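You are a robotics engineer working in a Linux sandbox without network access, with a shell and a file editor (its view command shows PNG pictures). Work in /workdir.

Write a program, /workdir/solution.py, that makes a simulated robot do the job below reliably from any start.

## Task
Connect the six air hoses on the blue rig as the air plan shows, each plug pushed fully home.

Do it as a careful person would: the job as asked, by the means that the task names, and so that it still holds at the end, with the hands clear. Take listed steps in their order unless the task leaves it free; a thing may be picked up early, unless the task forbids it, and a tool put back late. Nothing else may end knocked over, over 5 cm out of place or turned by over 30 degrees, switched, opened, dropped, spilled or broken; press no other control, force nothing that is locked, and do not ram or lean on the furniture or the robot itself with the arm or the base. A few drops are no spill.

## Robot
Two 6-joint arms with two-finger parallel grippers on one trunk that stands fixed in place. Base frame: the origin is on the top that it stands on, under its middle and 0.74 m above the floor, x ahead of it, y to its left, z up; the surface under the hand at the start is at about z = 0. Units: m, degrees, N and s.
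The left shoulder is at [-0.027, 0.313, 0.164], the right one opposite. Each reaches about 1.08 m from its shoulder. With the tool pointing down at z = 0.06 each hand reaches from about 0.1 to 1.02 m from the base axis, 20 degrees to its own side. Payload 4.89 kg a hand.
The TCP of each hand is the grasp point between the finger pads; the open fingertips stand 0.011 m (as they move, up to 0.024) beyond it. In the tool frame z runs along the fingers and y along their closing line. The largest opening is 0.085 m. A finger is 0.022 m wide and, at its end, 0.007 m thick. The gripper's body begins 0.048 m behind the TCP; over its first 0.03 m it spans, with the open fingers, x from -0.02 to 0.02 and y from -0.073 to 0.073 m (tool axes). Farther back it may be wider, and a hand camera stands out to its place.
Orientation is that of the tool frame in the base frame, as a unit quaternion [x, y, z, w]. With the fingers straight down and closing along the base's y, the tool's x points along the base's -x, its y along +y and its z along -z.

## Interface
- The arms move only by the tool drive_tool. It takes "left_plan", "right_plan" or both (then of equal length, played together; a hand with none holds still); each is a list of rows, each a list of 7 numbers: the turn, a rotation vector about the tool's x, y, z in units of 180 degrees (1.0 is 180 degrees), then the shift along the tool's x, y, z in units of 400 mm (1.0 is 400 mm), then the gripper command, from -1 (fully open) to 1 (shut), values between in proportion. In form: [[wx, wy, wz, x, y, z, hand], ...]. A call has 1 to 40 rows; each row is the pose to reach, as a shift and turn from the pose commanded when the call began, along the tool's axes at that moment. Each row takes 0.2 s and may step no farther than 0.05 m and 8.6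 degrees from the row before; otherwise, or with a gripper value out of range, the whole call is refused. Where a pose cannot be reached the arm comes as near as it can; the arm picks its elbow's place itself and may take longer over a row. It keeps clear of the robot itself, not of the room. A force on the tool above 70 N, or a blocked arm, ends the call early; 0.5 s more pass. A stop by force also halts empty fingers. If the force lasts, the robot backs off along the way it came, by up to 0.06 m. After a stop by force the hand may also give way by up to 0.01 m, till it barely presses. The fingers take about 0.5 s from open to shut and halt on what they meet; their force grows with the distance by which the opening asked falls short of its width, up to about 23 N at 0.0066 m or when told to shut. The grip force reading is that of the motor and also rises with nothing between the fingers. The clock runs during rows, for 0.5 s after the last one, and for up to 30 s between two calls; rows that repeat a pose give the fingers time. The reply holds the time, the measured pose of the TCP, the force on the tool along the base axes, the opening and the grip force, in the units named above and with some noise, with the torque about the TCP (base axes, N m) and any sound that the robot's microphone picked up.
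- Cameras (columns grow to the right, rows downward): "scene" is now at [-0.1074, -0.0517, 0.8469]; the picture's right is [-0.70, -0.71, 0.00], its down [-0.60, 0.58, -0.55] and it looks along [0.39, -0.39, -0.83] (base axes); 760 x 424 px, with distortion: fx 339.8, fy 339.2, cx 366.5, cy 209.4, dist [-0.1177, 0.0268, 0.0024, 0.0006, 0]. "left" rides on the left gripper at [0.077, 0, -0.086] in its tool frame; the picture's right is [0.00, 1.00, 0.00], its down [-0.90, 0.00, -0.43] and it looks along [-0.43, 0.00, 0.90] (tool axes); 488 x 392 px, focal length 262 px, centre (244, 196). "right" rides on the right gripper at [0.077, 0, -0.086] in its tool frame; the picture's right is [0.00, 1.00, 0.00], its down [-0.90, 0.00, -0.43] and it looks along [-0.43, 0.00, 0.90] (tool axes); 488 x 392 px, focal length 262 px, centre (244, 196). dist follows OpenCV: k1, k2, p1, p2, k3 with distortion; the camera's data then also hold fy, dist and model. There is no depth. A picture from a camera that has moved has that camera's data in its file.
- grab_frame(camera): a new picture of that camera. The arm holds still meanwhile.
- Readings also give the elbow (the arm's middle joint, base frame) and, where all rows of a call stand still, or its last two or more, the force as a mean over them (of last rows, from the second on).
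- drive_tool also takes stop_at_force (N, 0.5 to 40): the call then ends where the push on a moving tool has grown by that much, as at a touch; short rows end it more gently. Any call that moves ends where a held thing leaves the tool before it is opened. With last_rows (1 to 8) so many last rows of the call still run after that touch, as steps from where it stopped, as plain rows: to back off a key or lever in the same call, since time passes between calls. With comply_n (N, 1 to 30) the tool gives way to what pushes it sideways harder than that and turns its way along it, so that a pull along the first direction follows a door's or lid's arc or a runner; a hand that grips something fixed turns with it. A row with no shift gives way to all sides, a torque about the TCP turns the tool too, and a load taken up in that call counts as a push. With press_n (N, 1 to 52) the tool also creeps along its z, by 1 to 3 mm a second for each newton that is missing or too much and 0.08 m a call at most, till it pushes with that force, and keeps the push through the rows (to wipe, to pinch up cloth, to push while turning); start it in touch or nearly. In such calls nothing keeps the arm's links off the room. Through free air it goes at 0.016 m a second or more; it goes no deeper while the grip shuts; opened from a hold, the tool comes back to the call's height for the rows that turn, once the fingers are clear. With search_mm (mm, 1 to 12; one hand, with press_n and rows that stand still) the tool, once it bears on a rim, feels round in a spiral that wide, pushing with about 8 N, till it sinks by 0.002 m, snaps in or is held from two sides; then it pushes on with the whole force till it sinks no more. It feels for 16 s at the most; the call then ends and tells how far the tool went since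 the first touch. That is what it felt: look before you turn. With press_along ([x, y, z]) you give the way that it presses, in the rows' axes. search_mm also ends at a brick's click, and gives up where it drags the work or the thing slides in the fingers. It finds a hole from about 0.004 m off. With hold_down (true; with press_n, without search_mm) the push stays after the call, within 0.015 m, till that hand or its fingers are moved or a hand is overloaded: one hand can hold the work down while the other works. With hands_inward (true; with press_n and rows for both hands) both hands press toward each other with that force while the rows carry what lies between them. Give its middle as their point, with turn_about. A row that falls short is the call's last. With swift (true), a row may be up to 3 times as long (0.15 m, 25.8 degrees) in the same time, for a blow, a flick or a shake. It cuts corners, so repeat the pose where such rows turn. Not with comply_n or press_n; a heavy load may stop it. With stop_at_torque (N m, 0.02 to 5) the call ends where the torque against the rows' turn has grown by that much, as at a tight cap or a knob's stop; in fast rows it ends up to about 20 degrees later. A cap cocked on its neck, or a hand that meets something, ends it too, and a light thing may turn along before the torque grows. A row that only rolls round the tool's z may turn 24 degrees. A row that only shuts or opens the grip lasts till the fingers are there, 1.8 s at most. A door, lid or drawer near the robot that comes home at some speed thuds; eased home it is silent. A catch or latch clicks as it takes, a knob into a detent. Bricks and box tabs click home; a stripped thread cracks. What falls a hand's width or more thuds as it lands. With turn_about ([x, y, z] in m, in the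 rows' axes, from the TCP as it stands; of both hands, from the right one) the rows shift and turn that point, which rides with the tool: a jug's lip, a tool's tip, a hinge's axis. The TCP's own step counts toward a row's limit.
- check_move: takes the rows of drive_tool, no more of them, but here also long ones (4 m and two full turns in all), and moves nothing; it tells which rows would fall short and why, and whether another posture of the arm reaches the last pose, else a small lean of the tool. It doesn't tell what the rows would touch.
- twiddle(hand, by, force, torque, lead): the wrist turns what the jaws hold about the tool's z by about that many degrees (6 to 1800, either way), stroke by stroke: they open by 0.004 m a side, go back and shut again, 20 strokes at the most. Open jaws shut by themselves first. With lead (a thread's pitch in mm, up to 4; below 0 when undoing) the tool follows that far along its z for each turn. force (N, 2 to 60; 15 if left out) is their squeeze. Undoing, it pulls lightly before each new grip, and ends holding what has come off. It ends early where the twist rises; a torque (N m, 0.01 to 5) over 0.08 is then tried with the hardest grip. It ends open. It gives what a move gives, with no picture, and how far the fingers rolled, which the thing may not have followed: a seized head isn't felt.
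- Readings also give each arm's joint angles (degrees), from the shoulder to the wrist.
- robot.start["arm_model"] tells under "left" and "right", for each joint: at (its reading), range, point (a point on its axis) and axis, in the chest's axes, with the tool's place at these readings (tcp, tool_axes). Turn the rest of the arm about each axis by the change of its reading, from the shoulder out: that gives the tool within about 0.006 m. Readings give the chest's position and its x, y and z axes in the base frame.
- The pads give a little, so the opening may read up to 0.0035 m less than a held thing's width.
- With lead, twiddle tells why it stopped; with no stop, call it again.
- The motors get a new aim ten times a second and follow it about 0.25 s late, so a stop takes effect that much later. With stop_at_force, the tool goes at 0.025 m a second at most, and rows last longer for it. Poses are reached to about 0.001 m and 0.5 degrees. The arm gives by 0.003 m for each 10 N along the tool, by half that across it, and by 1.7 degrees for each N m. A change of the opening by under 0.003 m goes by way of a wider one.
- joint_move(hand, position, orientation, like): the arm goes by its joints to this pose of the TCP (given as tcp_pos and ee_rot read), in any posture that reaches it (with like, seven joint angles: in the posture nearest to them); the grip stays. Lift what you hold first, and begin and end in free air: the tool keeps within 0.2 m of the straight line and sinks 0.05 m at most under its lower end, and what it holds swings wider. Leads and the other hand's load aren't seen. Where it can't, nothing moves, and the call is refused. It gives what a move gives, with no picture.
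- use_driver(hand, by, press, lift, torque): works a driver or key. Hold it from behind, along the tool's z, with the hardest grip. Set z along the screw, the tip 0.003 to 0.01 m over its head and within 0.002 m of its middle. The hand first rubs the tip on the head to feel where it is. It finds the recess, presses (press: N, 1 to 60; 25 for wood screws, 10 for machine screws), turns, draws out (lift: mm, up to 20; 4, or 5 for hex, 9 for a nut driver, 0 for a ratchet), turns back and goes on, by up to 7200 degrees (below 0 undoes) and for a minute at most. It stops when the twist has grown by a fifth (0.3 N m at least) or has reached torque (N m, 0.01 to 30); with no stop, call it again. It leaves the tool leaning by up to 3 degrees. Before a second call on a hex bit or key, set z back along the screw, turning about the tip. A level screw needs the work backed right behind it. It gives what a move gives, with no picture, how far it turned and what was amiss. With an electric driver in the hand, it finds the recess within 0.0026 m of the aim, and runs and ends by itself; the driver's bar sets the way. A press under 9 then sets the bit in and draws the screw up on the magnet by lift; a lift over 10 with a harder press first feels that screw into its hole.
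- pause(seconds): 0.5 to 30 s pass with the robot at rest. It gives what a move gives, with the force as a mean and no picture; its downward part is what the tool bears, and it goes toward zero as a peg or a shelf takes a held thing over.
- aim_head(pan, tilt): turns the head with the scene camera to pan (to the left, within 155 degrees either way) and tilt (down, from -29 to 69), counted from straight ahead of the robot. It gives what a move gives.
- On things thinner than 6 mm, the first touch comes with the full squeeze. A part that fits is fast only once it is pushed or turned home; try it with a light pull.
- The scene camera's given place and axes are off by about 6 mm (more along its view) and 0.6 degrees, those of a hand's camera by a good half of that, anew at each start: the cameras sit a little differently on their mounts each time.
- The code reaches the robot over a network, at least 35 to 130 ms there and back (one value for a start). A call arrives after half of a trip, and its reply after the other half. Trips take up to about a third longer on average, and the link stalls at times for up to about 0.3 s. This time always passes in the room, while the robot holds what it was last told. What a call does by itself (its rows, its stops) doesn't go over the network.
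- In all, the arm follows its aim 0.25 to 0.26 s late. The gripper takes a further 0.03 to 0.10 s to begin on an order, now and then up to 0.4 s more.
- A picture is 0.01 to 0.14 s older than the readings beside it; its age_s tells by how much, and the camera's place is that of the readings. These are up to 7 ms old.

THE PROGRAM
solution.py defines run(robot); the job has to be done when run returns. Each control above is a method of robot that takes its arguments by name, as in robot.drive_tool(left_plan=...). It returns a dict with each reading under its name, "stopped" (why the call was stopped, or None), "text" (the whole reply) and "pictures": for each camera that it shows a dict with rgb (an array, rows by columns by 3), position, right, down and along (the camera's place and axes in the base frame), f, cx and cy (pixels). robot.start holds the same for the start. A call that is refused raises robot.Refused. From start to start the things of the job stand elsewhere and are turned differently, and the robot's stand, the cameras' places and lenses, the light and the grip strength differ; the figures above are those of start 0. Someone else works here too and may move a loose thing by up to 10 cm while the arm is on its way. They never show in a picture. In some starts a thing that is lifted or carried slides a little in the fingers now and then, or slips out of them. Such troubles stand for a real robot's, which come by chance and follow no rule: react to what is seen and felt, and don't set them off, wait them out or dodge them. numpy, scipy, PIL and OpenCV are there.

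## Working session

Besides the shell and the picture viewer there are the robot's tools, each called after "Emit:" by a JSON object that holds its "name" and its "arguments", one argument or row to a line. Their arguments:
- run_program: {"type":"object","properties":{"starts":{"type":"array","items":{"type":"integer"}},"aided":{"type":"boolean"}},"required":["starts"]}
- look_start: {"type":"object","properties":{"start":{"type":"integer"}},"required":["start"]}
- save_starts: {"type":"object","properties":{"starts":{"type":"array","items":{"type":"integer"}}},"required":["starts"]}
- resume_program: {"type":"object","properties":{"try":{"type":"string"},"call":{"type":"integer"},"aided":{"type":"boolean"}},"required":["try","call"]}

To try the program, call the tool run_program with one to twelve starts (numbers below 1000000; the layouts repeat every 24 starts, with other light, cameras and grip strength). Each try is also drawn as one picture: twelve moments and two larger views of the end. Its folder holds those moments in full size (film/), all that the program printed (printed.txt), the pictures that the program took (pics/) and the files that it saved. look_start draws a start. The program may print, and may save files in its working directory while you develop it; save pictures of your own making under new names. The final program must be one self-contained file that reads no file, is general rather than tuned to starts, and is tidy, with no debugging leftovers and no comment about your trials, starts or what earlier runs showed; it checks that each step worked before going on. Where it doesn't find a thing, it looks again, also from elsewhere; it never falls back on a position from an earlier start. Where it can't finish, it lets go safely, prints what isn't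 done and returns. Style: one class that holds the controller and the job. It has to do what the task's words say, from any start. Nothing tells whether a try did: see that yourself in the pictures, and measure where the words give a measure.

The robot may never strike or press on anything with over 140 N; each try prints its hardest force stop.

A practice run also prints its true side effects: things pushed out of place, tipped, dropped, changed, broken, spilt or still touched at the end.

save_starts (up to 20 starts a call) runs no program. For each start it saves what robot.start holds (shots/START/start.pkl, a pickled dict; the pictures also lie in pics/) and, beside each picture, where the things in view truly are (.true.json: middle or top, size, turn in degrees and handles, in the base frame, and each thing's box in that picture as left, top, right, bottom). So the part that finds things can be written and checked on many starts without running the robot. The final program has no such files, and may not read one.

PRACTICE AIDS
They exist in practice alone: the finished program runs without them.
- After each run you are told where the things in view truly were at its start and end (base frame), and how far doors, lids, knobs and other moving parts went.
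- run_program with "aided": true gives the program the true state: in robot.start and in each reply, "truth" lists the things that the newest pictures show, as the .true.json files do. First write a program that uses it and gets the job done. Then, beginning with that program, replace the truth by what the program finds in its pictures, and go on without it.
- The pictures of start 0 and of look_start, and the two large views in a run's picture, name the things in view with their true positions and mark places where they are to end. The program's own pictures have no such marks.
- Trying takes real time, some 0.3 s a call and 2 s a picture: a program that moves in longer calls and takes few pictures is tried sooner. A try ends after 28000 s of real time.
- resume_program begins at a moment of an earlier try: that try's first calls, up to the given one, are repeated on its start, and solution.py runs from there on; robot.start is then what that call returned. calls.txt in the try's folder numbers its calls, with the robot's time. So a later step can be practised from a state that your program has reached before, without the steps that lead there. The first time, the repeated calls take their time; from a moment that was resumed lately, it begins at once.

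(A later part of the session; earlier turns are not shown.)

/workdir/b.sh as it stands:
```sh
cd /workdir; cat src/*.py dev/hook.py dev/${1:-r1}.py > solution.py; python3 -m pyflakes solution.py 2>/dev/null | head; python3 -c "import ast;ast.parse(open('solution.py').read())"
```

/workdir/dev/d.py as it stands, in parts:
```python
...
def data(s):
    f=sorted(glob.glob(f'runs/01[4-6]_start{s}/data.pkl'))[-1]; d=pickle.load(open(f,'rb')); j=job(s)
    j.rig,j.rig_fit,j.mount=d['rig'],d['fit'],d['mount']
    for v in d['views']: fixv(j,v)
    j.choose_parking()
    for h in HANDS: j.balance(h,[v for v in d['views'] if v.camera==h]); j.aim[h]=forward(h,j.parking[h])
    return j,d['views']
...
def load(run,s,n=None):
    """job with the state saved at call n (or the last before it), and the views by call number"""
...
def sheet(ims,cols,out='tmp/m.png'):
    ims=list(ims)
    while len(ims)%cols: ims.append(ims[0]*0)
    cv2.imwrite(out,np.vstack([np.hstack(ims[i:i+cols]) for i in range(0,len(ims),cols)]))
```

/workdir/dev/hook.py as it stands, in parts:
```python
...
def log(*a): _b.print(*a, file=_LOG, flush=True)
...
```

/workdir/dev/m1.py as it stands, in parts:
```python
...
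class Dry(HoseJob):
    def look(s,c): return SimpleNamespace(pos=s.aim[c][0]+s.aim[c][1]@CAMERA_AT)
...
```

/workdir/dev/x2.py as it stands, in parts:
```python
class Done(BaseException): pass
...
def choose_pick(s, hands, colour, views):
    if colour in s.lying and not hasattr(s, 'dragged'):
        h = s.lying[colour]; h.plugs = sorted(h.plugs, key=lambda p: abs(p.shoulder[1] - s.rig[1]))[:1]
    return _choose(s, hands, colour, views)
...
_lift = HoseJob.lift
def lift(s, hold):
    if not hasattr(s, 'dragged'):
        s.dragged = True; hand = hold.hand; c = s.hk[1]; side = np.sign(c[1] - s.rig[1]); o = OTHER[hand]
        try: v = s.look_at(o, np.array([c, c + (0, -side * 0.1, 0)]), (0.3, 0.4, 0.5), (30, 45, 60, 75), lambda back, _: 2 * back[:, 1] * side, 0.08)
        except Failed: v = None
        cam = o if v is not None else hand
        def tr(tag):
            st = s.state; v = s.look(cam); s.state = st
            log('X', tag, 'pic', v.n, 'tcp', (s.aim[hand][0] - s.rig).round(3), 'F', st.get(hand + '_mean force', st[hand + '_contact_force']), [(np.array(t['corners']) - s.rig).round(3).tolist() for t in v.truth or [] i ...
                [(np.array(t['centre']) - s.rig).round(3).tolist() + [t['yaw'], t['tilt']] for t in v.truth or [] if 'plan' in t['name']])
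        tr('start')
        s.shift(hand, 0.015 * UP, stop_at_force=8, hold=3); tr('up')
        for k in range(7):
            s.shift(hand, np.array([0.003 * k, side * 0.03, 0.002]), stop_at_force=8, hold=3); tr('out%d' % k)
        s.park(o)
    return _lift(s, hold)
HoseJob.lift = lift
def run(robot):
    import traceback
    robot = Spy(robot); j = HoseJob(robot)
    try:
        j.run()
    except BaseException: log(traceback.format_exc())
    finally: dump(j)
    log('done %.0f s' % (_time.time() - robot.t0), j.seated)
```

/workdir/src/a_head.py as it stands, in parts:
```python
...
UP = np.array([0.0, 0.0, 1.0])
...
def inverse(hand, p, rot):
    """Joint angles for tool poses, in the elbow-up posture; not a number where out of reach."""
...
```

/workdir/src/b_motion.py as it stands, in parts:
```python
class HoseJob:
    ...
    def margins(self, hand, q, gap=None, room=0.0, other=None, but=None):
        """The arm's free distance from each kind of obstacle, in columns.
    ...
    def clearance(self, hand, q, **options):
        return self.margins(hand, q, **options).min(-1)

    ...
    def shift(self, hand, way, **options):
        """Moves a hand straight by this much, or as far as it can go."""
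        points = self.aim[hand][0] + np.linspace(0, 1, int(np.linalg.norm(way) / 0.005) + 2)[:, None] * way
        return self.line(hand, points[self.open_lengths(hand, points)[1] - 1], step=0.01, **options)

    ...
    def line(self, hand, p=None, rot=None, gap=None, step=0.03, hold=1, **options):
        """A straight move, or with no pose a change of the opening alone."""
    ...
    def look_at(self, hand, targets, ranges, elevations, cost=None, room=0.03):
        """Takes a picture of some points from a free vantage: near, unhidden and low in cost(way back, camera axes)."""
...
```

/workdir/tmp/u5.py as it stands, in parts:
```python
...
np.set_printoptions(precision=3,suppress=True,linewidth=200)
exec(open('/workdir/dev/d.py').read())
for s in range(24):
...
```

Emit:
{"name": "run_program", "arguments": {
  "starts": [12,8,3,0],
  "aided": true
}}

```text
start 12: the program ran to its end; ended at 279 s after 100 calls; force stops 0; side effects: none; picture: runs/037_start12/film.png
truly, at the start (base frame, m): blue air hose middle [0.199, -0.281, 0.005]; blue hose plug middle [0.09, -0.259, 0.007], turned -88.0 degrees; blue hose plug middle [0.095, -0.318, 0.007], turned -83.0 degrees; black air hose middle [0.072, 0.14, 0.013]; black hose plug middle [0.006, 0.132, 0.007], turned -109.0 degrees; black hose plug middle [-0.008, 0.088, 0.007], turned -108.0 degrees; green air hose middle [0.29, 0.396, 0.004]; yellow air hose middle [0.088, -0.261, 0.004]; yellow hose plug middle [-0.021, -0.272, 0.007], turned -72.0 degrees; orange air hose middle [0.313, -0.253, 0.005]; orange hose plug middle [0.218, -0.192, 0.007], turned -110.0 degrees; orange hose plug middle [0.2, -0.261, 0.013], turned -98.0 degrees; red air hose middle [0.288, 0.265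, 0.009]; red hose plug middle [0.18, 0.276, 0.007], turned -83.0 degrees; red hose plug middle [0.182, 0.236, 0.007], turned -86.0 degrees; air plan middle [0.448, 0.059, 0.133], turned -89.0 degrees
truly, at the end (base frame, m): blue air hose middle [0.199, -0.281, 0.005]; blue hose plug middle [0.09, -0.259, 0.007], turned -88.0 degrees; black air hose middle [0.072, 0.14, 0.013]; black hose plug middle [0.006, 0.132, 0.007], turned -109.0 degrees; black hose plug middle [-0.008, 0.088, 0.007], turned -108.0 degrees; green air hose middle [0.29, 0.396, 0.004]; green hose plug middle [0.196, 0.452, 0.007], turned -109.0 degrees; green hose plug middle [0.181, 0.408, 0.007], turned -109.0 degrees; yellow air hose middle [0.088, -0.261, 0.004]; yellow hose plug middle [-0.021, -0.272, 0.007], turned -72.0 degrees; yellow hose plug middle [-0.007, -0.315, 0.007], turned -73.0 degrees; orange air hose middle [0.313, -0.253, 0.005]; orange hose plug middle [0.218, -0.192, 0.007], turned -110.0 degrees; orange hose plug middle [0.2, -0.261, 0.013], turned -98.0 degrees; red air hose middle [0.291, 0.269, 0.007]; red hose plug middle [0.183, 0.278, 0.007], turned -84.0 degrees
no way to carry the hose on; trying again
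no way to carry the hose on; trying again
no way to carry the hose on; trying again
no way to carry the hose on; trying again
no way to carry the hose on; trying again
no free way for the left arm; it stays where it is
no free way for the left arm; it stays where it is
no free way for the left arm; it stays where it is
no free way for the left arm; it stays where it is
no free way for the left arm; it stays where it is
no free way for the left arm; it stays where it is
no free way for the left arm; it stays where it is
no free way for the left arm; it stays where it is
no free way for the left arm; it stays where it is
no free way for the left arm; it stays where it is
no free way for the left arm; it stays where it is
no place to look from; trying again
no place to look from; trying again
no place to look from; trying again

start 8: the program ran to its end; ended at 686 s after 246 calls; force stops 3, the hardest at 82 N; side effects: none; picture: runs/037_start8/film.png
truly, at the start (base frame, m): blue air hose middle [0.427, -0.286, 0.007]; blue hose plug middle [0.319, -0.276, 0.007], turned -83.0 degrees; blue hose plug middle [0.322, -0.324, 0.007], turned -81.0 degrees; black air hose middle [0.194, 0.086, 0.043]; black hose plug middle [0.11, 0.127, 0.007], turned -104.0 degrees; black hose plug middle [0.099, 0.083, 0.007], turned -105.0 degrees; green air hose middle [0.219, 0.313, 0.004]; yellow air hose middle [0.408, -0.425, 0.004]; yellow hose plug middle [0.303, -0.395, 0.007], turned -94.0 degrees; yellow hose plug middle [0.3, -0.441, 0.007], turned -94.0 degrees; orange air hose middle [0.184, -0.139, 0.007]; orange hose plug middle [0.086, -0.084, 0.007], turned -89.0 degrees; orange hose plug middle [0.087, -0.13, 0.007], turned -89.0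 degrees; red air hose middle [0.379, 0.275, 0.004]; red hose plug middle [0.27, 0.29, 0.007], turned -86.0 degrees; red hose plug middle [0.274, 0.244, 0.007], turned -86.0 degrees
truly, at the end (base frame, m): blue air hose middle [0.245, -0.195, 0.133]; blue hose plug middle [0.196, -0.174, 0.078], turned -21.0 degrees; blue hose plug middle [0.181, -0.161, 0.024], turned -64.0 degrees; black air hose middle [0.194, 0.086, 0.043]; black hose plug middle [0.11, 0.127, 0.007], turned -104.0 degrees; black hose plug middle [0.099, 0.083, 0.007], turned -105.0 degrees; green air hose middle [0.219, 0.313, 0.004]; green hose plug middle [0.111, 0.323, 0.007], turned -86.0 degrees; green hose plug middle [0.114, 0.277, 0.007], turned -86.0 degrees; yellow air hose middle [0.44, -0.497, -0.039]; orange air hose middle [0.185, -0.14, 0.007]; orange hose plug middle [0.085, -0.09, 0.007], turned -87.0 degrees; orange hose plug middle [0.089, -0.133, 0.007], turned -88.0 degrees; red air hose middle [0.379, 0.275, 0.004]; red hose plug middle [0.27, 0.29, 0.007], turned -86.0 degrees; red hose plug middle [0.274, 0.244, 0.007], turned -86.0 degrees
the blue hose slipped from the right hand; trying again
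the blue hose was not found; trying again
the blue hose was not found; trying again
the blue hose was not found; trying again
the blue hose is no longer there; trying again
the blue hose was missed; trying again
the blue hose is not where it was; trying again
the blue hose was not found; trying again

start 3: the program ran to its end; ended at 606 s after 235 calls; force stops 0; side effects: none; picture: runs/037_start3/film.png
truly, at the start (base frame, m): blue air hose middle [0.305, -0.674, 0.004]; blue hose plug middle [0.204, -0.631, 0.007], turned -101.0 degrees; blue hose plug middle [0.195, -0.676, 0.007], turned -101.0 degrees; black air hose middle [0.48, -0.146, 0.007]; black hose plug middle [0.373, -0.123, 0.007], turned -90.0 degrees; black hose plug middle [0.374, -0.169, 0.007], turned -90.0 degrees; green air hose middle [0.272, 0.008, 0.008]; green hose plug middle [0.165, -0.003, 0.007], turned -73.0 degrees; green hose plug middle [0.178, -0.047, 0.007], turned -73.0 degrees; yellow air hose middle [0.389, -0.737, 0.004]; yellow hose plug middle [0.279, -0.735, 0.007], turned -79.0 degrees; yellow hose plug middle [0.288, -0.78, 0.007], turned -79.0 degrees; orange air hose middle [0.353, -0.553, 0.004]; orange hose plug middle [0.245, -0.539, 0.007], turned -85.0 degrees; orange hose plug middle [0.248, -0.585, 0.007], turned -85.0 degrees; red air hose middle [0.378, -0.011, 0.004]
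truly, at the end (base frame, m): green air hose middle [0.272, 0.007, 0.008]; green hose plug middle [0.165, -0.003, 0.007], turned -73.0 degrees; green hose plug middle [0.176, -0.048, 0.007], turned -74.0 degrees; orange air hose middle [0.353, -0.553, 0.004]; orange hose plug middle [0.245, -0.539, 0.007], turned -85.0 degrees; red air hose middle [0.295, -0.027, 0.004]; red hose plug middle [0.204, -0.085, 0.007], turned -45.0 degrees; red hose plug middle [0.229, -0.114, 0.007], turned -49.0 degrees
the black hose slipped from the right hand; trying again
the black hose was not found; trying again
the black hose was not found; trying again
the black hose was not found; trying again
the black hose was not found; trying again
the black hose was not found; trying again
the black hose was not found; trying again
the black hose was not found; trying again

start 0: the program ran to its end; ended at 909 s after 275 calls; force stops 1, the hardest at 85 N; side effects: ar chart is still touched; picture: runs/037_start0/film.png
truly, at the start (base frame, m): blue air hose middle [0.415, -0.853, 0.008]; blue hose plug middle [0.305, -0.837, 0.008], turned -88.0 degrees; blue hose plug middle [0.31, -0.879, 0.007], turned -88.0 degrees; black air hose middle [0.412, -0.353, 0.004]; black hose plug middle [0.306, -0.326, 0.007], turned -92.0 degrees; black hose plug middle [0.304, -0.372, 0.007], turned -92.0 degrees; green air hose middle [0.285, -0.188, 0.004]; green hose plug middle [0.178, -0.167, 0.007], turned -89.0 degrees; green hose plug middle [0.179, -0.213, 0.007], turned -89.0 degrees; yellow air hose middle [0.278, -0.849, 0.007]; yellow hose plug middle [0.172, -0.833, 0.007], turned -56.0 degrees; yellow hose plug middle [0.199, -0.872, 0.007],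 turned -54.0 degrees; orange air hose middle [0.4, -0.817, 0.006]; orange hose plug middle [0.309, -0.76, 0.007], turned -110.0 degrees; orange hose plug middle [0.296, -0.788, 0.007], turned -117.0 degrees; red air hose middle [0.29, -0.277, 0.004]
truly, at the end (base frame, m): blue air hose middle [0.071, -0.033, 0.059]; blue hose plug middle [0.189, -0.068, 0.008], turned 92.0 degrees; blue hose plug middle [0.018, 0.062, 0.027], turned 159.0 degrees; black air hose middle [0.412, -0.353, 0.004]; black hose plug middle [0.306, -0.329, 0.007], turned -89.0 degrees; black hose plug middle [0.304, -0.372, 0.007], turned -92.0 degrees; green air hose middle [0.29, -0.224, 0.004]; green hose plug middle [0.193, -0.177, 0.007], turned -104.0 degrees; green hose plug middle [0.182, -0.211, 0.007], turned -108.0 degrees; yellow air hose middle [0.28, -0.888, 0.005]; yellow hose plug middle [0.188, -0.842, 0.007], turned -70.0 degrees; yellow hose plug middle [0.199, -0.875, 0.007], turned -77.0 degrees; orange air hose middle [0.323, -0.949, 0.007]; orange hose plug middle [0.346, -0.845, 0.007], turned 179.0 degrees; orange hose plug middle [0.327, -0.842, 0.007], turned 167.0 degrees; red air hose middle [0.304, -0.296, 0.004]
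the hose was held up on the way; trying again
the hose was held up on the way; trying again
the offered blue plug was not seen; trying again
the hose was held up on the way; trying again
the hose was held up on the way; trying again
the blue hose was not found; trying again
the blue hose was not found; trying again
the blue hose was not found; trying again
```

```bash
cd /workdir; for s in 12 8 3 0; do echo "--- $s"; awk '/^==/{n++} n>=1 && n<=3' runs/037_start$s/log.txt | cut -c1-250 | head -32; done
```

```text
--- 12
== red #43 t 88
  choose_pick #43 red l stem lean20 f-1 c1.54 from3 fitter right (4 s)
  find_plugs #48 red: [0.181  0.2369 0.007 ] [-1.   -0.06 -0.  ] 0.99 | [0.179  0.2769 0.0059] [-0.99 -0.1  -0.08] 0.99 (1 s)
  sight_lying #48 under [] truth [[0.18, 0.276, 0.007, -83.0, 86]] (7 s)
  choose_pick #48 red l stem lean20 f-1 c1.41 from3 fitter right (0 s)
  take #53 l stem lean20 f-1 c1.41 from3 gap 0.0064 (0 s)
== red #53 t 142
X start pic 56 tcp [-0.037  0.246  0.028] F [-1.0, -0.7, -0.1] [[[0.003, 0.288, 0.009], [0.006, 0.248, 0.007], [0.154, 0.269, 0.006], [0.151, 0.291, 0.015]]] []
X up pic 58 tcp [-0.037  0.245  0.042] F [0.52, -0.08, -0.23] [[[0.003, 0.289, 0.009], [0.006, 0.247, 0.022], [0.153, 0.268, 0.006], [0.151, 0.291, 0.014]]] []
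X out0 pic 60 tcp [-0.037  0.254  0.042] F [0.43, -0.06, -0.32] [[[0.003, 0.289, 0.008], [0.006, 0.256, 0.022], [0.148, 0.262, 0.004], [0.151, 0.291, 0.014]]] []
X out1 pic 62 tcp [-0.037  0.254  0.042] F [0.23, 0.09, -0.25] [[[0.003, 0.289, 0.008], [0.006, 0.256, 0.022], [0.148, 0.262, 0.004], [0.151, 0.291, 0.014]]] []
X out2 pic 64 tcp [-0.037  0.254  0.042] F [0.39, 0.04, -0.36] [[[0.003, 0.289, 0.008], [0.006, 0.256, 0.022], [0.148, 0.262, 0.004], [0.151, 0.291, 0.014]]] []
X out3 pic 66 tcp [-0.037  0.254  0.042] F [0.24, -0.26, -0.36] [[[0.003, 0.289, 0.008], [0.006, 0.256, 0.022], [0.148, 0.262, 0.004], [0.151, 0.291, 0.014]]] []
X out4 pic 68 tcp [-0.037  0.254  0.042] F [0.52, -0.17, -0.16] [[[0.003, 0.289, 0.008], [0.006, 0.256, 0.022], [0.148, 0.262, 0.004], [0.151, 0.291, 0.014]]] []
X out5 pic 70 tcp [-0.037  0.254  0.042] F [0.4, 0.12, -0.41] [[[0.003, 0.289, 0.008], [0.006, 0.256, 0.022], [0.148, 0.262, 0.004], [0.151, 0.291, 0.014]]] []
X out6 pic 72 tcp [-0.035  0.259  0.043] F [-0.64, -0.16, -0.32] [[[0.003, 0.289, 0.008], [0.007, 0.261, 0.023], [0.149, 0.262, 0.004], [0.151, 0.292, 0.014]]] []
 ! carry failed: no way to carry the hose on
 !!  no way to carry the hose on
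PRINT no way to carry the hose on; trying again
== red #73 t 166
 ! carry failed: no way to carry the hose on
 !!  no way to carry the hose on
PRINT no way to carry the hose on; trying again
--- 8
== blue #39 t 80
  choose_pick #39 blue r stem lean20 f+1 c0.57 from7 fitter left (8 s)
  find_plugs #43 blue: [ 0.3173 -0.2766  0.007 ] [-0.99 -0.12  0.  ] 0.99 | [ 0.3209 -0.3245  0.007 ] [-0.99 -0.14  0.  ] 0.99 (1 s)
  sight_lying #43 under [] truth [[0.319, -0.276, 0.007, -83.0, 90], [0.322, -0.324, 0.007, -81.0, 90]] (10 s)
  choose_pick #43 blue r stem lean20 f+1 c0.70 from7 fitter left (0 s)
  take #48 r stem lean20 f+1 c0.70 from7 gap 0.0065 (0 s)
== blue #48 t 126
X start pic 51 tcp [ 0.002 -0.268  0.028] F [-0.2, 0.4, 0.8] [[[0.044, -0.263, 0.007], [0.048, -0.31, 0.007], [0.187, -0.284, 0.015], [0.184, -0.25, 0.012]]] []
X up pic 53 tcp [ 0.001 -0.268  0.042] F [0.52, 0.01, -0.46] [[[0.044, -0.263, 0.022], [0.049, -0.31, 0.007], [0.187, -0.283, 0.013], [0.182, -0.249, 0.011]]] []
X out0 pic 55 tcp [ 0.001 -0.299  0.045] F [0.65, 0.33, -0.88] [[[0.043, -0.293, 0.024], [0.041, -0.314, 0.007], [0.177, -0.279, 0.01], [0.171, -0.246, 0.01]]] []
X out1 pic 57 tcp [ 0.003 -0.329  0.047] F [0.65, 1.0, -0.66] [[[0.032, -0.318, 0.007], [0.045, -0.321, 0.026], [0.171, -0.274, 0.009], [0.152, -0.246, 0.008]]] []
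X out2 pic 59 tcp [ 0.009 -0.359  0.049] F [-0.11, 0.37, -0.52] [[[0.024, -0.328, 0.007], [0.051, -0.353, 0.028], [0.163, -0.288, 0.007], [0.148, -0.264, 0.008]]] []
X out3 pic 61 tcp [ 0.011 -0.363  0.049] F [0.45, 0.97, -0.69] [[[0.024, -0.328, 0.007], [0.052, -0.355, 0.028], [0.163, -0.288, 0.007], [0.148, -0.264, 0.008]]] []
X out4 pic 63 tcp [ 0.011 -0.363  0.049] F [0.47, 0.61, -0.77] [[[0.024, -0.328, 0.007], [0.052, -0.355, 0.028], [0.163, -0.288, 0.007], [0.148, -0.264, 0.008]]] []
X out5 pic 65 tcp [ 0.011 -0.363  0.049] F [0.44, 0.85, -0.49] [[[0.024, -0.328, 0.007], [0.052, -0.355, 0.028], [0.163, -0.288, 0.007], [0.148, -0.264, 0.008]]] []
X out6 pic 67 tcp [ 0.011 -0.363  0.049] F [0.44, 0.83, -0.7] [[[0.024, -0.328, 0.007], [0.052, -0.355, 0.028], [0.163, -0.288, 0.007], [0.148, -0.264, 0.008]]] []
   #70 right rows 22 t 189 F [0.0, -0.4, 0.2] gap 0.0 {'stop_at_force': 10} ['stopped in row 16 (right hand): the held thing left the tool']
  give_up #73 right (0 s)
 ! carry failed: the blue hose slipped from the right hand
 !!  the blue hose slipped from the right hand
PRINT the blue hose slipped from the right hand; trying again
== blue #73 t 197
  find_plugs #79 blue:  (1 s)
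  find_plugs #79 blue:  (2 s)
  find_plugs #100 orange: [ 0.0845 -0.0843  0.007 ] [-1.    0.01 -0.  ] 0.95 | [ 0.0854 -0.1306  0.007 ] [-1.   -0.01 -0.  ] 0.74 (2 s)
  find_plugs #100 yellow: [ 0.3813 -0.2565  0.0097] [-0.97 -0.21 -0.11] 0.66 | [ 0.4451 -0.4341  0.0093] [0.23 0.93 0.27] 0.38 | [ 0.3269 -0.4497  0.007 ] [-0.97  0.23 -0.  ] 0.35 (2 s)
  find_plugs #100 red: [0.2694 0.29   0.007 ] [-1.   -0.07 -0.  ] 0.88 | [0.2732 0.244  0.007 ] [-1.   -0.07 -0.  ] 0.88 (1 s)
  find_plugs #100 green: [0.1099 0.3236 0.0043] [-1.   -0.02 -0.09] 0.90 | [0.1135 0.2772 0.007 ] [-1.   -0.06 -0.  ] 0.89 (1 s)
  find_plugs #100 blue:  (1 s)
  find_plugs #100 blue:  (1 s)
  find_plugs #100 black: [0.0972 0.0828 0.0052] [-0.97  0.24 -0.07] 0.72 | [0.1083 0.1271 0.005 ] [-0.97  0.22 -0.08] 0.66 (1 s)
 ! sight_lying failed: the blue hose was not found
--- 3
== black #39 t 85
  choose_pick #39 black r stem lean0 f+1 c0.25 from89 fitter left (7 s)
  find_plugs #43 black: [ 0.3725 -0.1704  0.007 ] [-1.  0. -0.] 0.99 | [ 0.3722 -0.1243  0.007 ] [-1.   -0.02 -0.  ] 0.98 (1 s)
  sight_lying #43 under [] truth [[0.373, -0.123, 0.007, -90.0, 90], [0.374, -0.169, 0.007, -90.0, 90]] (9 s)
  choose_pick #43 black r stem lean0 f+1 c0.25 from90 fitter left (0 s)
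  take #48 r stem lean0 f+1 c0.25 from360 gap 0.0065 (0 s)
== black #48 t 129
X start pic 51 tcp [0.    0.191 0.026] F [0.4, 0.1, -0.1] [[[0.048, 0.237, 0.007], [0.049, 0.191, 0.007], [0.186, 0.198, 0.015], [0.193, 0.232, 0.012]]] [[0.239, 0.02, 0.133, -90.0, 0]]
X up pic 53 tcp [0.    0.191 0.042] F [0.65, -0.3, -0.73] [[[0.048, 0.237, 0.007], [0.049, 0.191, 0.023], [0.183, 0.196, 0.016], [0.192, 0.229, 0.014]]] [[0.238, 0.02, 0.133, -89.0, 0]]
X out0 pic 55 tcp [0.001 0.22  0.043] F [0.21, -0.59, -0.38] [[[0.049, 0.22, 0.024], [0.177, 0.197, 0.016], [0.188, 0.229, 0.011], [0.044, 0.239, 0.007]]] [[0.233, 0.024, 0.133, -89.0, 0]]
X out1 pic 57 tcp [0.003 0.251 0.045] F [0.07, -0.75, -0.52] [[[0.04, 0.254, 0.007], [0.173, 0.213, 0.013], [0.184, 0.246, 0.008], [0.04, 0.254, 0.007]]] [[0.226, 0.041, 0.133, -90.0, 0]]
X out2 pic 59 tcp [0.009 0.28  0.047] F [-0.15, -0.7, -0.41] [[[0.036, 0.273, 0.007], [0.169, 0.228, 0.011], [0.179, 0.261, 0.008], [0.036, 0.273, 0.007]]] [[0.218, 0.055, 0.133, -91.0, 0]]
X out3 pic 61 tcp [0.019 0.31  0.048] F [0.21, -0.62, -0.57] [[[0.047, 0.305, 0.007], [0.178, 0.256, 0.011], [0.19, 0.289, 0.008], [0.047, 0.305, 0.007]]] [[0.221, 0.082, 0.133, -94.0, 0]]
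X out4 pic 63 tcp [0.031 0.34  0.051] F [0.49, -1.38, -0.32] [[[0.05, 0.317, 0.007], [0.175, 0.276, 0.011], [0.193, 0.311, 0.008], [0.079, 0.339, 0.032]]] [[0.222, 0.103, 0.133, -94.0, 0]]
X out5 pic 65 tcp [0.045 0.369 0.052] F [-0.33, -0.88, -0.76] [[[0.068, 0.332, 0.008], [0.191, 0.308, 0.011], [0.207, 0.345, 0.008], [0.093, 0.369, 0.034]]] [[0.231, 0.132, 0.133, -97.0, 0]]
X out6 pic 67 tcp [0.065 0.4   0.054] F [-0.05, -1.3, -0.61] [[[0.094, 0.356, 0.007], [0.218, 0.344, 0.011], [0.229, 0.377, 0.007], [0.113, 0.399, 0.035]]] [[0.243, 0.162, 0.133, -100.0, 0]]
   #70 right rows 40 t 201 F [0.1, 0.2, 0.1] gap 0.0 {'stop_at_force': 10} ['stopped in row 40 (right hand): the held thing left the tool']
  give_up #73 right (0 s)
 ! carry failed: the black hose slipped from the right hand
 !!  the black hose slipped from the right hand
PRINT the black hose slipped from the right hand; trying again
== black #73 t 210
  find_plugs #80 black:  (0 s)
  find_plugs #80 black:  (2 s)
  find_plugs #101 orange: [ 0.248  -0.5862  0.007 ] [-1.   -0.09 -0.  ] 0.97 | [ 0.2445 -0.5405  0.007 ] [-1.   -0.08 -0.  ] 0.96 (2 s)
  find_plugs #101 yellow: [ 0.288  -0.7809  0.007 ] [-0.98 -0.19 -0.  ] 0.96 | [ 0.2793 -0.7357  0.007 ] [-0.98 -0.19  0.  ] 0.95 (1 s)
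  find_plugs #101 red: [ 0.2025 -0.0858  0.007 ] [-0.71 -0.7  -0.  ] 0.99 | [ 0.2281 -0.1152  0.007 ] [-0.75 -0.66  0.  ] 0.96 (2 s)
  find_plugs #101 green: [ 0.1751 -0.0483  0.007 ] [-0.96 -0.28 -0.  ] 0.98 | [ 0.1635 -0.0038  0.007 ] [-0.96 -0.29 -0.  ] 0.98 (1 s)
  find_plugs #101 blue: [ 0.203 -0.632  0.007] [-0.98  0.19 -0.  ] 0.90 | [ 0.1945 -0.6771  0.007 ] [-0.98  0.19 -0.  ] 0.88 (1 s)
  find_plugs #101 black:  (1 s)
  find_plugs #101 black:  (2 s)
 ! sight_lying failed: the black hose was not found
--- 0
== blue #42 t 103
  choose_pick #42 blue r sleeve lean20 f-1 c2.90 from2 fitter right (4 s)
  find_plugs #46 blue: [ 0.3045 -0.8369  0.007 ] [-1.   -0.03  0.  ] 0.99 | [ 0.31   -0.8776  0.007 ] [-1.   -0.01  0.  ] 0.62 (1 s)
  sight_lying #46 under ['orange', 'yellow'] truth [[0.305, -0.837, 0.008, -88.0, 92], [0.31, -0.879, 0.007, -88.0, 90]] (6 s)
  choose_pick #46 blue r hose lean0 f+1 c2.08 UNREADY from271 fitter right (0 s)
  take #51 r hose lean0 f+1 c2.08 UNREADY from1 gap 0.0055 (0 s)
== blue #51 t 146
X start pic 54 tcp [ 0.035 -0.317  0.026] F [0.6, 0.3, -0.1] [[[-0.021, -0.275, 0.007], [-0.016, -0.319, 0.007], [0.124, -0.303, 0.016], [0.122, -0.27, 0.01]]] []
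X up pic 56 tcp [ 0.035 -0.317  0.042] F [0.07, 0.09, -0.45] [[[-0.021, -0.275, 0.007], [-0.016, -0.32, 0.018], [0.125, -0.303, 0.017], [0.122, -0.27, 0.01]]] []
X out0 pic 58 tcp [ 0.035 -0.347  0.043] F [0.24, 0.87, -0.32] [[[-0.033, -0.276, 0.007], [-0.015, -0.349, 0.018], [0.108, -0.318, 0.021], [0.11, -0.274, 0.008]]] []
X out1 pic 60 tcp [ 0.038 -0.376  0.046] F [0.65, 1.47, -0.23] [[[-0.013, -0.38, 0.023], [0.097, -0.339, 0.023], [0.107, -0.293, 0.011], [-0.041, -0.277, 0.007]]] []
X out2 pic 62 tcp [ 0.044 -0.406  0.046] F [0.39, 1.4, -0.29] [[[-0.007, -0.409, 0.023], [0.058, -0.405, 0.026], [0.1, -0.314, 0.011], [-0.045, -0.281, 0.007]]] []
X out3 pic 64 tcp [ 0.053 -0.437  0.05 ] F [-0.05, 0.81, -0.46] [[[-0.043, -0.294, 0.007], [0.003, -0.439, 0.027], [0.104, -0.383, 0.023], [0.087, -0.334, 0.007]]] []
X out4 pic 66 tcp [ 0.058 -0.45   0.051] F [-0.01, 0.57, -0.46] [[[-0.039, -0.306, 0.007], [0.008, -0.453, 0.028], [0.108, -0.395, 0.024], [0.09, -0.347, 0.007]]] []
X out5 pic 68 tcp [ 0.058 -0.45   0.051] F [-0.4, 0.98, -0.36] [[[-0.039, -0.306, 0.007], [0.008, -0.453, 0.028], [0.108, -0.395, 0.024], [0.09, -0.347, 0.007]]] []
X out6 pic 70 tcp [ 0.058 -0.45   0.051] F [-0.1, 0.92, -0.27] [[[-0.039, -0.306, 0.007], [0.008, -0.453, 0.028], [0.108, -0.396, 0.024], [0.09, -0.347, 0.007]]] []
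   #73 right rows 40 t 224 F [-2.1, -1.0, -2.9] gap 0.0055 {'stop_at_force': 10} 
   #74 right rows 25 t 239 F [-0.2, -0.3, 2.3] gap 0.0055 {'stop_at_force': 10} ['stopped in row 18 (right hand): the force on the tool change']
  give_way #75 right side [ 0.73 -0.62 -0.27] tool [-0.86 -0.52 -0.01] (0 s)
   #76 right rows 13 t 248 F [-0.6, -0.8, -3.9] gap 0.0055 {'stop_at_force': 8} 
 ! carry failed: the hose was held up on the way
 !!  the hose was held up on the way
PRINT the hose was held up on the way; trying again
== blue #76 t 248
   #77 right rows 15 t 258 F [-0.2, -1.2, 4.4] gap 0.0055 {'stop_at_force': 10} ['stopped in row 9 (right hand): the force on the tool changed']
  give_way #78 right side [ 0.1  -0.88 -0.47] tool [-0.24 -0.97 -0.  ] (0 s)
   #79 right rows 13 t 267 F [0.4, 0.5, -4.0] gap 0.0055 {'stop_at_force': 8} 
 ! carry failed: the hose was held up on the way
 !!  the hose was held up on the way
PRINT the hose was held up on the way; trying again
```

```bash
cd /workdir; cat > tmp/u7.py <<'EOF'
exec(open('/workdir/dev/d.py').read())
ims=[]
for s,ns in ((12,(56,72)),(8,(51,57,67,77)),(3,(51,57,67,77)),(0,(54,70))):
    d=pickle.load(open(f'runs/037_start{s}/data.pkl','rb')); V={v.n:v for v in d['views']}
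    for n in ns:
        n=min(V,key=lambda k:abs(k-n)); im=V[n].rgb[...,::-1].copy(); cv2.putText(im,'%d:%d'%(s,n),(5,15),0,0.5,(0,255,255),1); ims.append(im)
sheet(ims,4)
EOF
python3 tmp/u7.py
```

```text
(no output)
```

View /workdir/tmp/m.png

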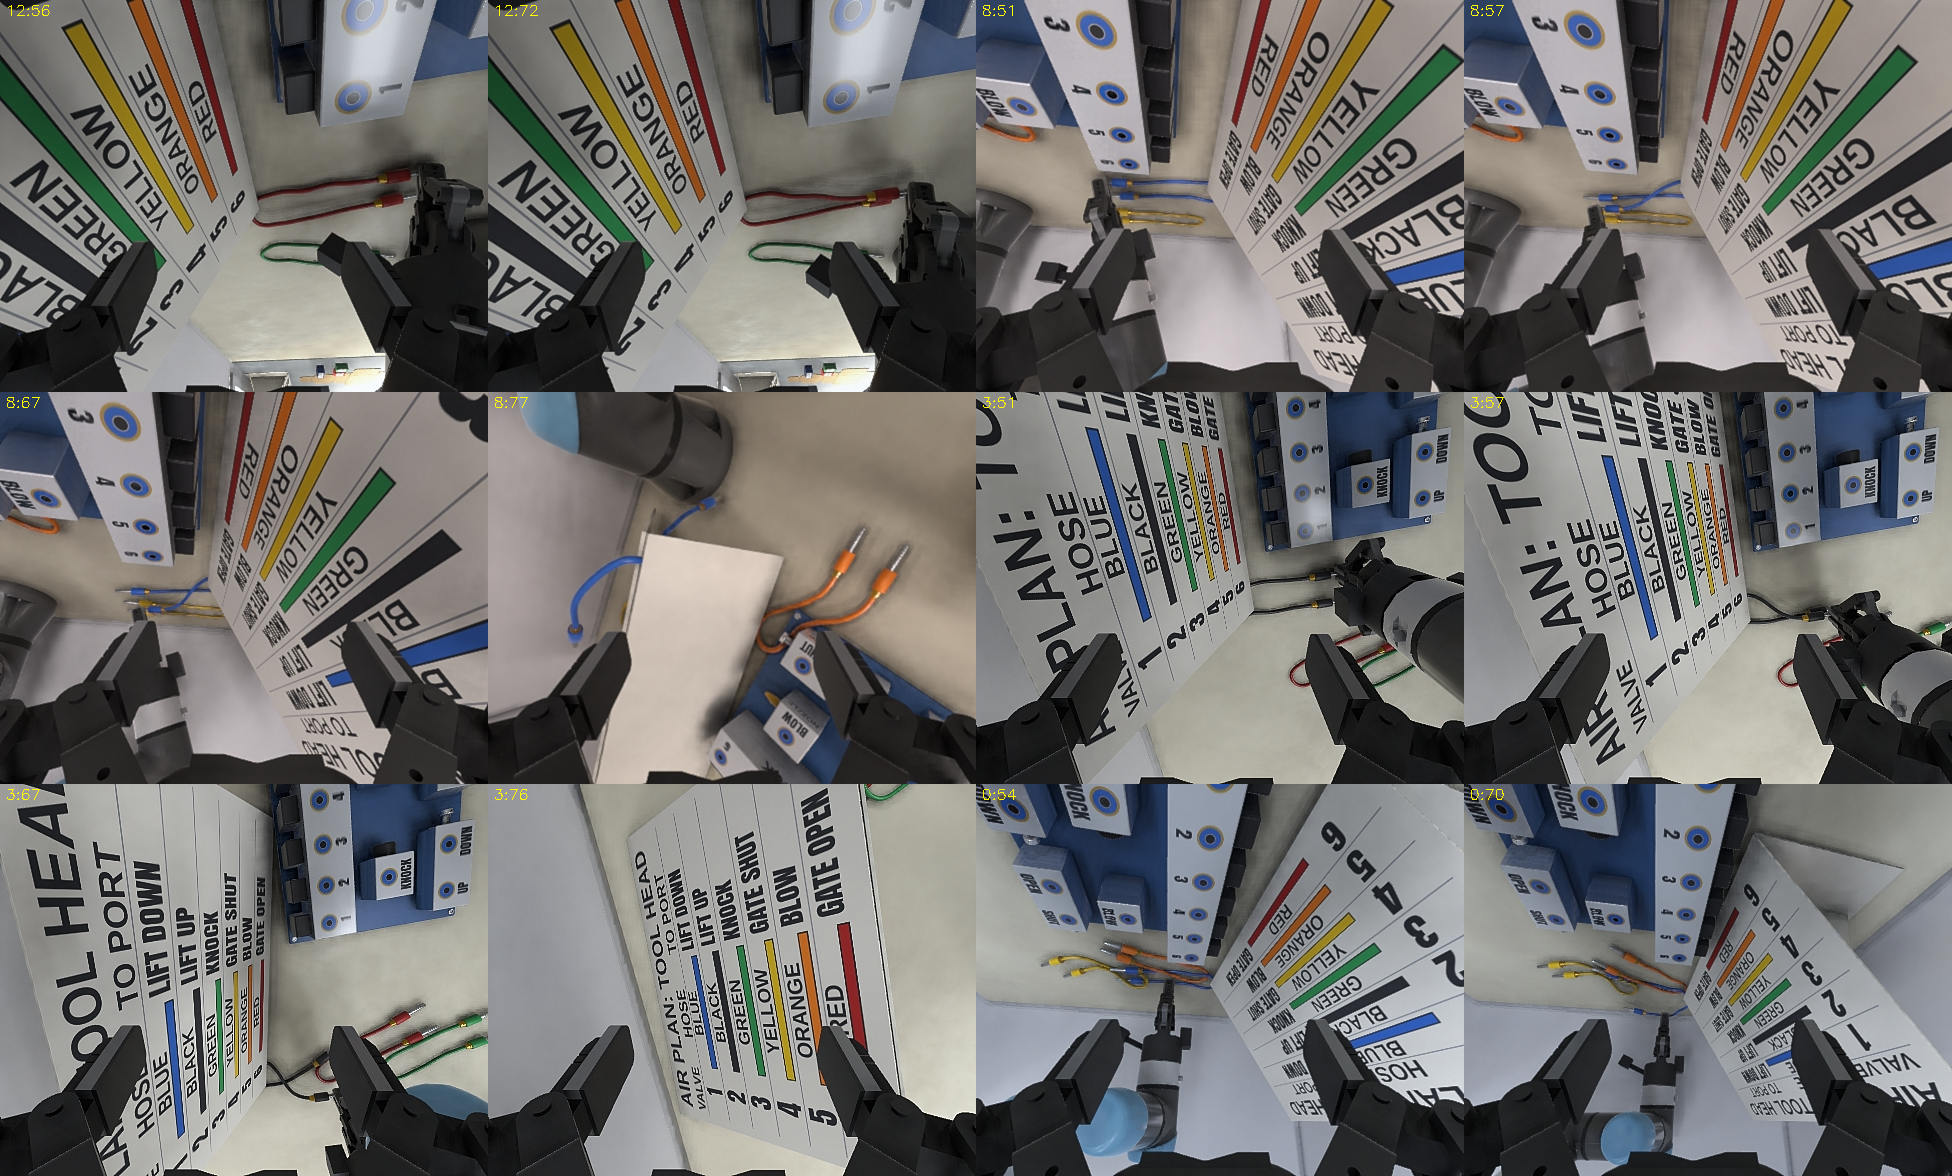

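View /workdir/runs/037_start3/film.png

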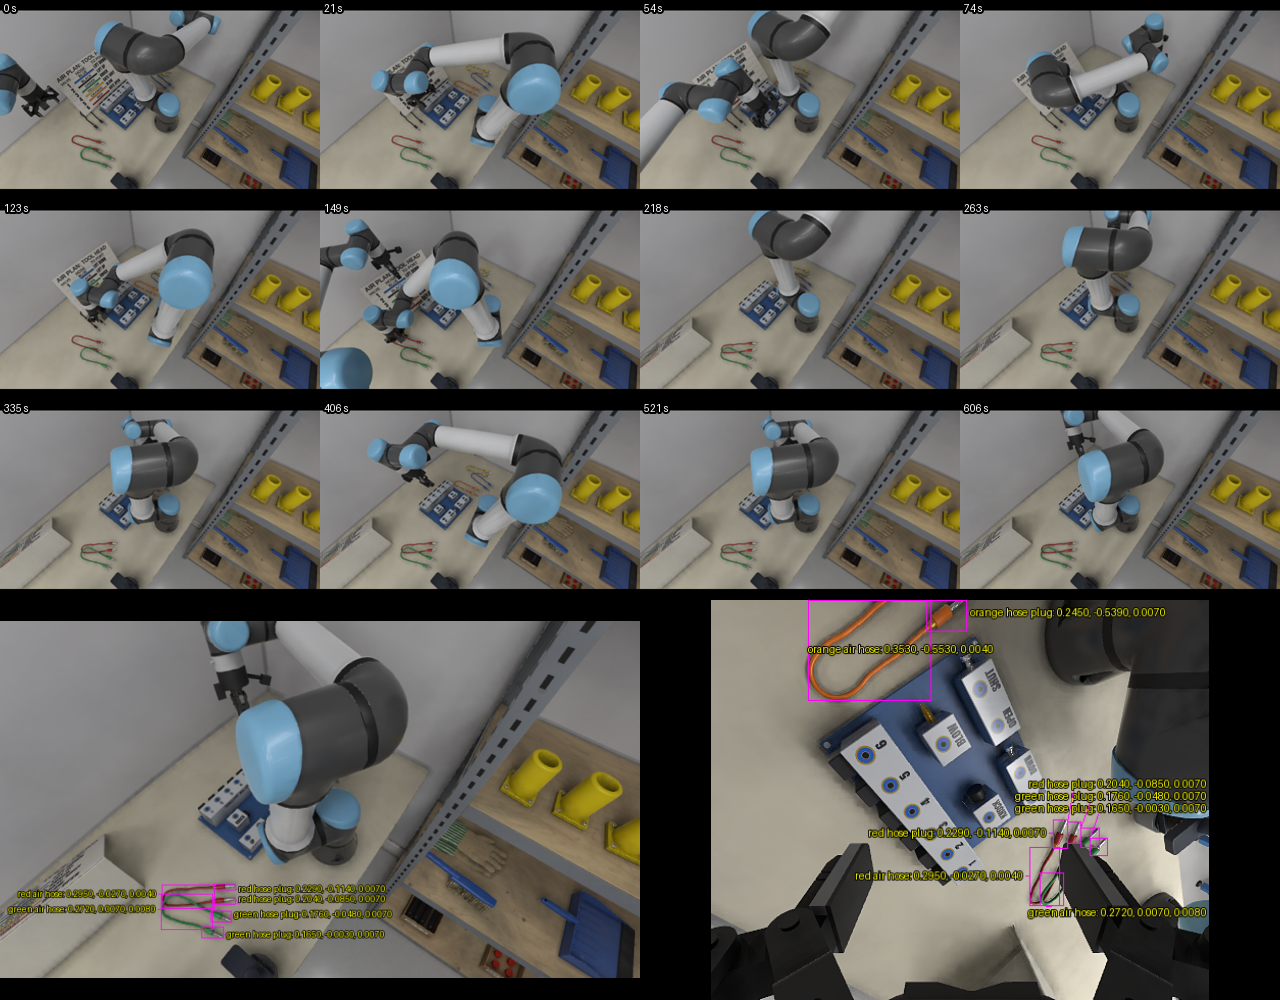

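```bash
cd /workdir; python3 - <<'EOF'
a=open('dev/x2.py').read()
a=a.replace("key=lambda p: abs(p.shoulder[1] - s.rig[1]))[:1]","key=lambda p: -abs(p.shoulder[1] - s.rig[1]))[:1]")
i=a.index("        try: v = s.look_at(o"); k=a.index("        def tr(tag)")
a=a[:i]+"""        try: v = s.look_at(o, np.array([c, c + (0, -side * 0.1, 0)]), (0.45, 0.55, 0.65), (45, 60, 75), lambda back, _: -2 * back[:, 1] * side + back[:, 0], 0.1) if side > 0 and hand == 'right' else None
        except Failed: v = None
        cam = o if v is not None else hand
"""+a[k:]
i=a.index("        s.shift(hand, 0.015 * UP"); k=a.index("def run(robot)")
a=a[:i]+"""        s.shift(hand, 0.008 * UP, stop_at_force=8, hold=3); tr('up')
        for k in range(16):
            p = s.aim[hand][0]; goal = p + (-0.015, 0, 0)
            if s.clearance(hand, inverse(hand, goal, s.aim[hand][1])) < -0.02: log('X no room', s.margins(hand, inverse(hand, goal, s.aim[hand][1]))[:11].round(3)); break
            s.line(hand, goal, step=0.003, stop_at_force=15, hold=3); tr('out%d %s' % (k, s.state['stopped'] and s.state['stopped'][-30:]))
            if np.linalg.norm(s.state[hand + '_contact_force']) > 28 or s.state[hand + '_finger_gap'] < 0.002: break
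        s.look('scene')
        raise Done
    return _lift(s, hold)
HoseJob.lift = lift
"""+a[k:]
open('dev/x3.py','w').write(a)
EOF
sh b.sh x3
```

```text
(no output)
```

Emit:
{"name": "run_program", "arguments": {
  "starts": [12,8,3,0],
  "aided": true
}}

```text
start 12: the program ran to its end; ended at 157 s after 72 calls; force stops 0; side effects: ar red hose is still touched; picture: runs/038_start12/film.png
truly, at the start (base frame, m): blue air hose middle [0.199, -0.281, 0.005]; blue hose plug middle [0.09, -0.259, 0.007], turned -88.0 degrees; blue hose plug middle [0.095, -0.318, 0.007], turned -83.0 degrees; black air hose middle [0.072, 0.14, 0.013]; black hose plug middle [0.006, 0.132, 0.007], turned -109.0 degrees; black hose plug middle [-0.008, 0.088, 0.007], turned -108.0 degrees; green air hose middle [0.29, 0.396, 0.004]; yellow air hose middle [0.088, -0.261, 0.004]; yellow hose plug middle [-0.021, -0.272, 0.007], turned -72.0 degrees; orange air hose middle [0.313, -0.253, 0.005]; orange hose plug middle [0.218, -0.192, 0.007], turned -110.0 degrees; orange hose plug middle [0.2, -0.261, 0.013], turned -98.0 degrees; red air hose middle [0.288, 0.265, 0.009]; red hose plug middle [0.18, 0.276, 0.007], turned -83.0 degrees; red hose plug middle [0.182, 0.236, 0.007], turned -86.0 degrees; air plan middle [0.448, 0.059, 0.133], turned -89.0 degrees
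truly, at the end (base frame, m): black air hose middle [0.069, 0.14, 0.012]; black hose plug middle [0.002, 0.128, 0.007], turned -106.0 degrees; black hose plug middle [-0.008, 0.088, 0.007], turned -109.0 degrees; green air hose middle [0.29, 0.396, 0.004]; green hose plug middle [0.196, 0.452, 0.007], turned -109.0 degrees; yellow hose plug middle [-0.021, -0.272, 0.007], turned -72.0 degrees; orange air hose middle [0.313, -0.253, 0.005]; red air hose middle [0.197, 0.254, 0.01]; red hose plug middle [0.086, 0.284, 0.01], turned -88.0 degrees; red hose plug middle [0.095, 0.209, 0.007], turned -83.0 degrees; air plan middle [0.43, 0.109, 0.134], turned -67.0 degrees

start 8: the program ran to its end; ended at 136 s after 59 calls; force stops 0; side effects: ar blue hose b is still touched; picture: runs/038_start8/film.png
truly, at the start (base frame, m): blue air hose middle [0.427, -0.286, 0.007]; blue hose plug middle [0.319, -0.276, 0.007], turned -83.0 degrees; blue hose plug middle [0.322, -0.324, 0.007], turned -81.0 degrees; black air hose middle [0.194, 0.086, 0.043]; black hose plug middle [0.11, 0.127, 0.007], turned -104.0 degrees; black hose plug middle [0.099, 0.083, 0.007], turned -105.0 degrees; green air hose middle [0.219, 0.313, 0.004]; yellow air hose middle [0.408, -0.425, 0.004]; yellow hose plug middle [0.303, -0.395, 0.007], turned -94.0 degrees; yellow hose plug middle [0.3, -0.441, 0.007], turned -94.0 degrees; orange air hose middle [0.184, -0.139, 0.007]; orange hose plug middle [0.086, -0.084, 0.007], turned -89.0 degrees; orange hose plug middle [0.087, -0.13, 0.007], turned -89.0 degrees; red air hose middle [0.379, 0.275, 0.004]; red hose plug middle [0.27, 0.29, 0.007], turned -86.0 degrees; red hose plug middle [0.274, 0.244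, 0.007], turned -86.0 degrees
truly, at the end (base frame, m): blue air hose middle [0.392, -0.281, 0.011]; blue hose plug middle [0.294, -0.266, 0.007], turned -82.0 degrees; blue hose plug middle [0.277, -0.324, 0.015], turned -82.0 degrees; black hose plug middle [0.099, 0.083, 0.007], turned -105.0 degrees; yellow air hose middle [0.408, -0.425, 0.004]; yellow hose plug middle [0.303, -0.395, 0.007], turned -94.0 degrees; yellow hose plug middle [0.3, -0.441, 0.007], turned -94.0 degrees; orange air hose middle [0.184, -0.139, 0.007]; orange hose plug middle [0.086, -0.084, 0.007], turned -89.0 degrees; orange hose plug middle [0.087, -0.13, 0.007], turned -89.0 degrees; air plan middle [0.542, -0.07, 0.133], turned -90.0 degrees

start 3: the program ran to its end; ended at 151 s after 71 calls; force stops 0; side effects: ar black hose a is still touched; picture: runs/038_start3/film.png
truly, at the start (base frame, m): blue air hose middle [0.305, -0.674, 0.004]; blue hose plug middle [0.204, -0.631, 0.007], turned -101.0 degrees; blue hose plug middle [0.195, -0.676, 0.007], turned -101.0 degrees; black air hose middle [0.48, -0.146, 0.007]; black hose plug middle [0.373, -0.123, 0.007], turned -90.0 degrees; black hose plug middle [0.374, -0.169, 0.007], turned -90.0 degrees; green air hose middle [0.272, 0.008, 0.008]; green hose plug middle [0.165, -0.003, 0.007], turned -73.0 degrees; green hose plug middle [0.178, -0.047, 0.007], turned -73.0 degrees; yellow air hose middle [0.389, -0.737, 0.004]; yellow hose plug middle [0.279, -0.735, 0.007], turned -79.0 degrees; yellow hose plug middle [0.288, -0.78, 0.007], turned -79.0 degrees; orange air hose middle [0.353, -0.553, 0.004]; orange hose plug middle [0.245, -0.539, 0.007], turned -85.0 degrees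; orange hose plug middle [0.248, -0.585, 0.007], turned -85.0 degrees; red air hose middle [0.378, -0.011, 0.004]
truly, at the end (base frame, m): blue air hose middle [0.305, -0.674, 0.004]; blue hose plug middle [0.204, -0.631, 0.007], turned -101.0 degrees; blue hose plug middle [0.195, -0.676, 0.007], turned -101.0 degrees; black air hose middle [0.389, -0.151, 0.009]; black hose plug middle [0.242, -0.123, 0.014], turned -90.0 degrees; black hose plug middle [0.332, -0.213, 0.007], turned -82.0 degrees; green air hose middle [0.272, 0.008, 0.008]; green hose plug middle [0.178, -0.047, 0.007], turned -73.0 degrees; yellow air hose middle [0.389, -0.737, 0.004]; yellow hose plug middle [0.279, -0.735, 0.007], turned -79.0 degrees; yellow hose plug middle [0.288, -0.78, 0.007], turned -79.0 degrees; orange air hose middle [0.353, -0.553, 0.004]; orange hose plug middle [0.248, -0.585, 0.007], turned -85.0 degrees; red air hose middle [0.378, -0.011, 0.004]; red hose plug middle [0.27, -0.031, 0.007], turned -67.0 degrees; red hose plug middle [0.288, -0.074, 0.007], turned -67.0 degrees

start 0: the program ran to its end; ended at 178 s after 85 calls; force stops 0; side effects: ar blue hose is still touched; picture: runs/038_start0/film.png
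truly, at the start (base frame, m): blue air hose middle [0.415, -0.853, 0.008]; blue hose plug middle [0.305, -0.837, 0.008], turned -88.0 degrees; blue hose plug middle [0.31, -0.879, 0.007], turned -88.0 degrees; black air hose middle [0.412, -0.353, 0.004]; black hose plug middle [0.306, -0.326, 0.007], turned -92.0 degrees; black hose plug middle [0.304, -0.372, 0.007], turned -92.0 degrees; green air hose middle [0.285, -0.188, 0.004]; green hose plug middle [0.178, -0.167, 0.007], turned -89.0 degrees; green hose plug middle [0.179, -0.213, 0.007], turned -89.0 degrees; yellow air hose middle [0.278, -0.849, 0.007]; yellow hose plug middle [0.172, -0.833, 0.007], turned -56.0 degrees; yellow hose plug middle [0.199, -0.872, 0.007], turned -54.0 degrees; orange air hose middle [0.4, -0.817, 0.006]; orange hose plug middle [0.309, -0.76, 0.007], turned -110.0 degrees; orange hose plug middle [0.296, -0.788, 0.007], turned -117.0 degrees; red air hose middle [0.29, -0.277, 0.004]
truly, at the end (base frame, m): blue air hose middle [0.156, -0.835, 0.008]; blue hose plug middle [0.035, -0.829, 0.009], turned -79.0 degrees; blue hose plug middle [0.072, -0.888, 0.007], turned -83.0 degrees; black air hose middle [0.412, -0.353, 0.004]; black hose plug middle [0.306, -0.326, 0.007], turned -92.0 degrees; black hose plug middle [0.304, -0.372, 0.007], turned -92.0 degrees; green air hose middle [0.285, -0.188, 0.004]; green hose plug middle [0.178, -0.167, 0.007], turned -89.0 degrees; green hose plug middle [0.179, -0.213, 0.007], turned -89.0 degrees; yellow air hose middle [0.065, -0.858, 0.009]; yellow hose plug middle [-0.039, -0.861, 0.007], turned -44.0 degrees; yellow hose plug middle [-0.012, -0.883, 0.007], turned -49.0 degrees; orange air hose middle [0.186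, -0.782, 0.006]; orange hose plug middle [0.136, -0.676, 0.007], turned -141.0 degrees; orange hose plug middle [0.072, -0.757, 0.007], turned -118.0 degrees; red air hose middle [0.29, -0.277, 0.004]
```

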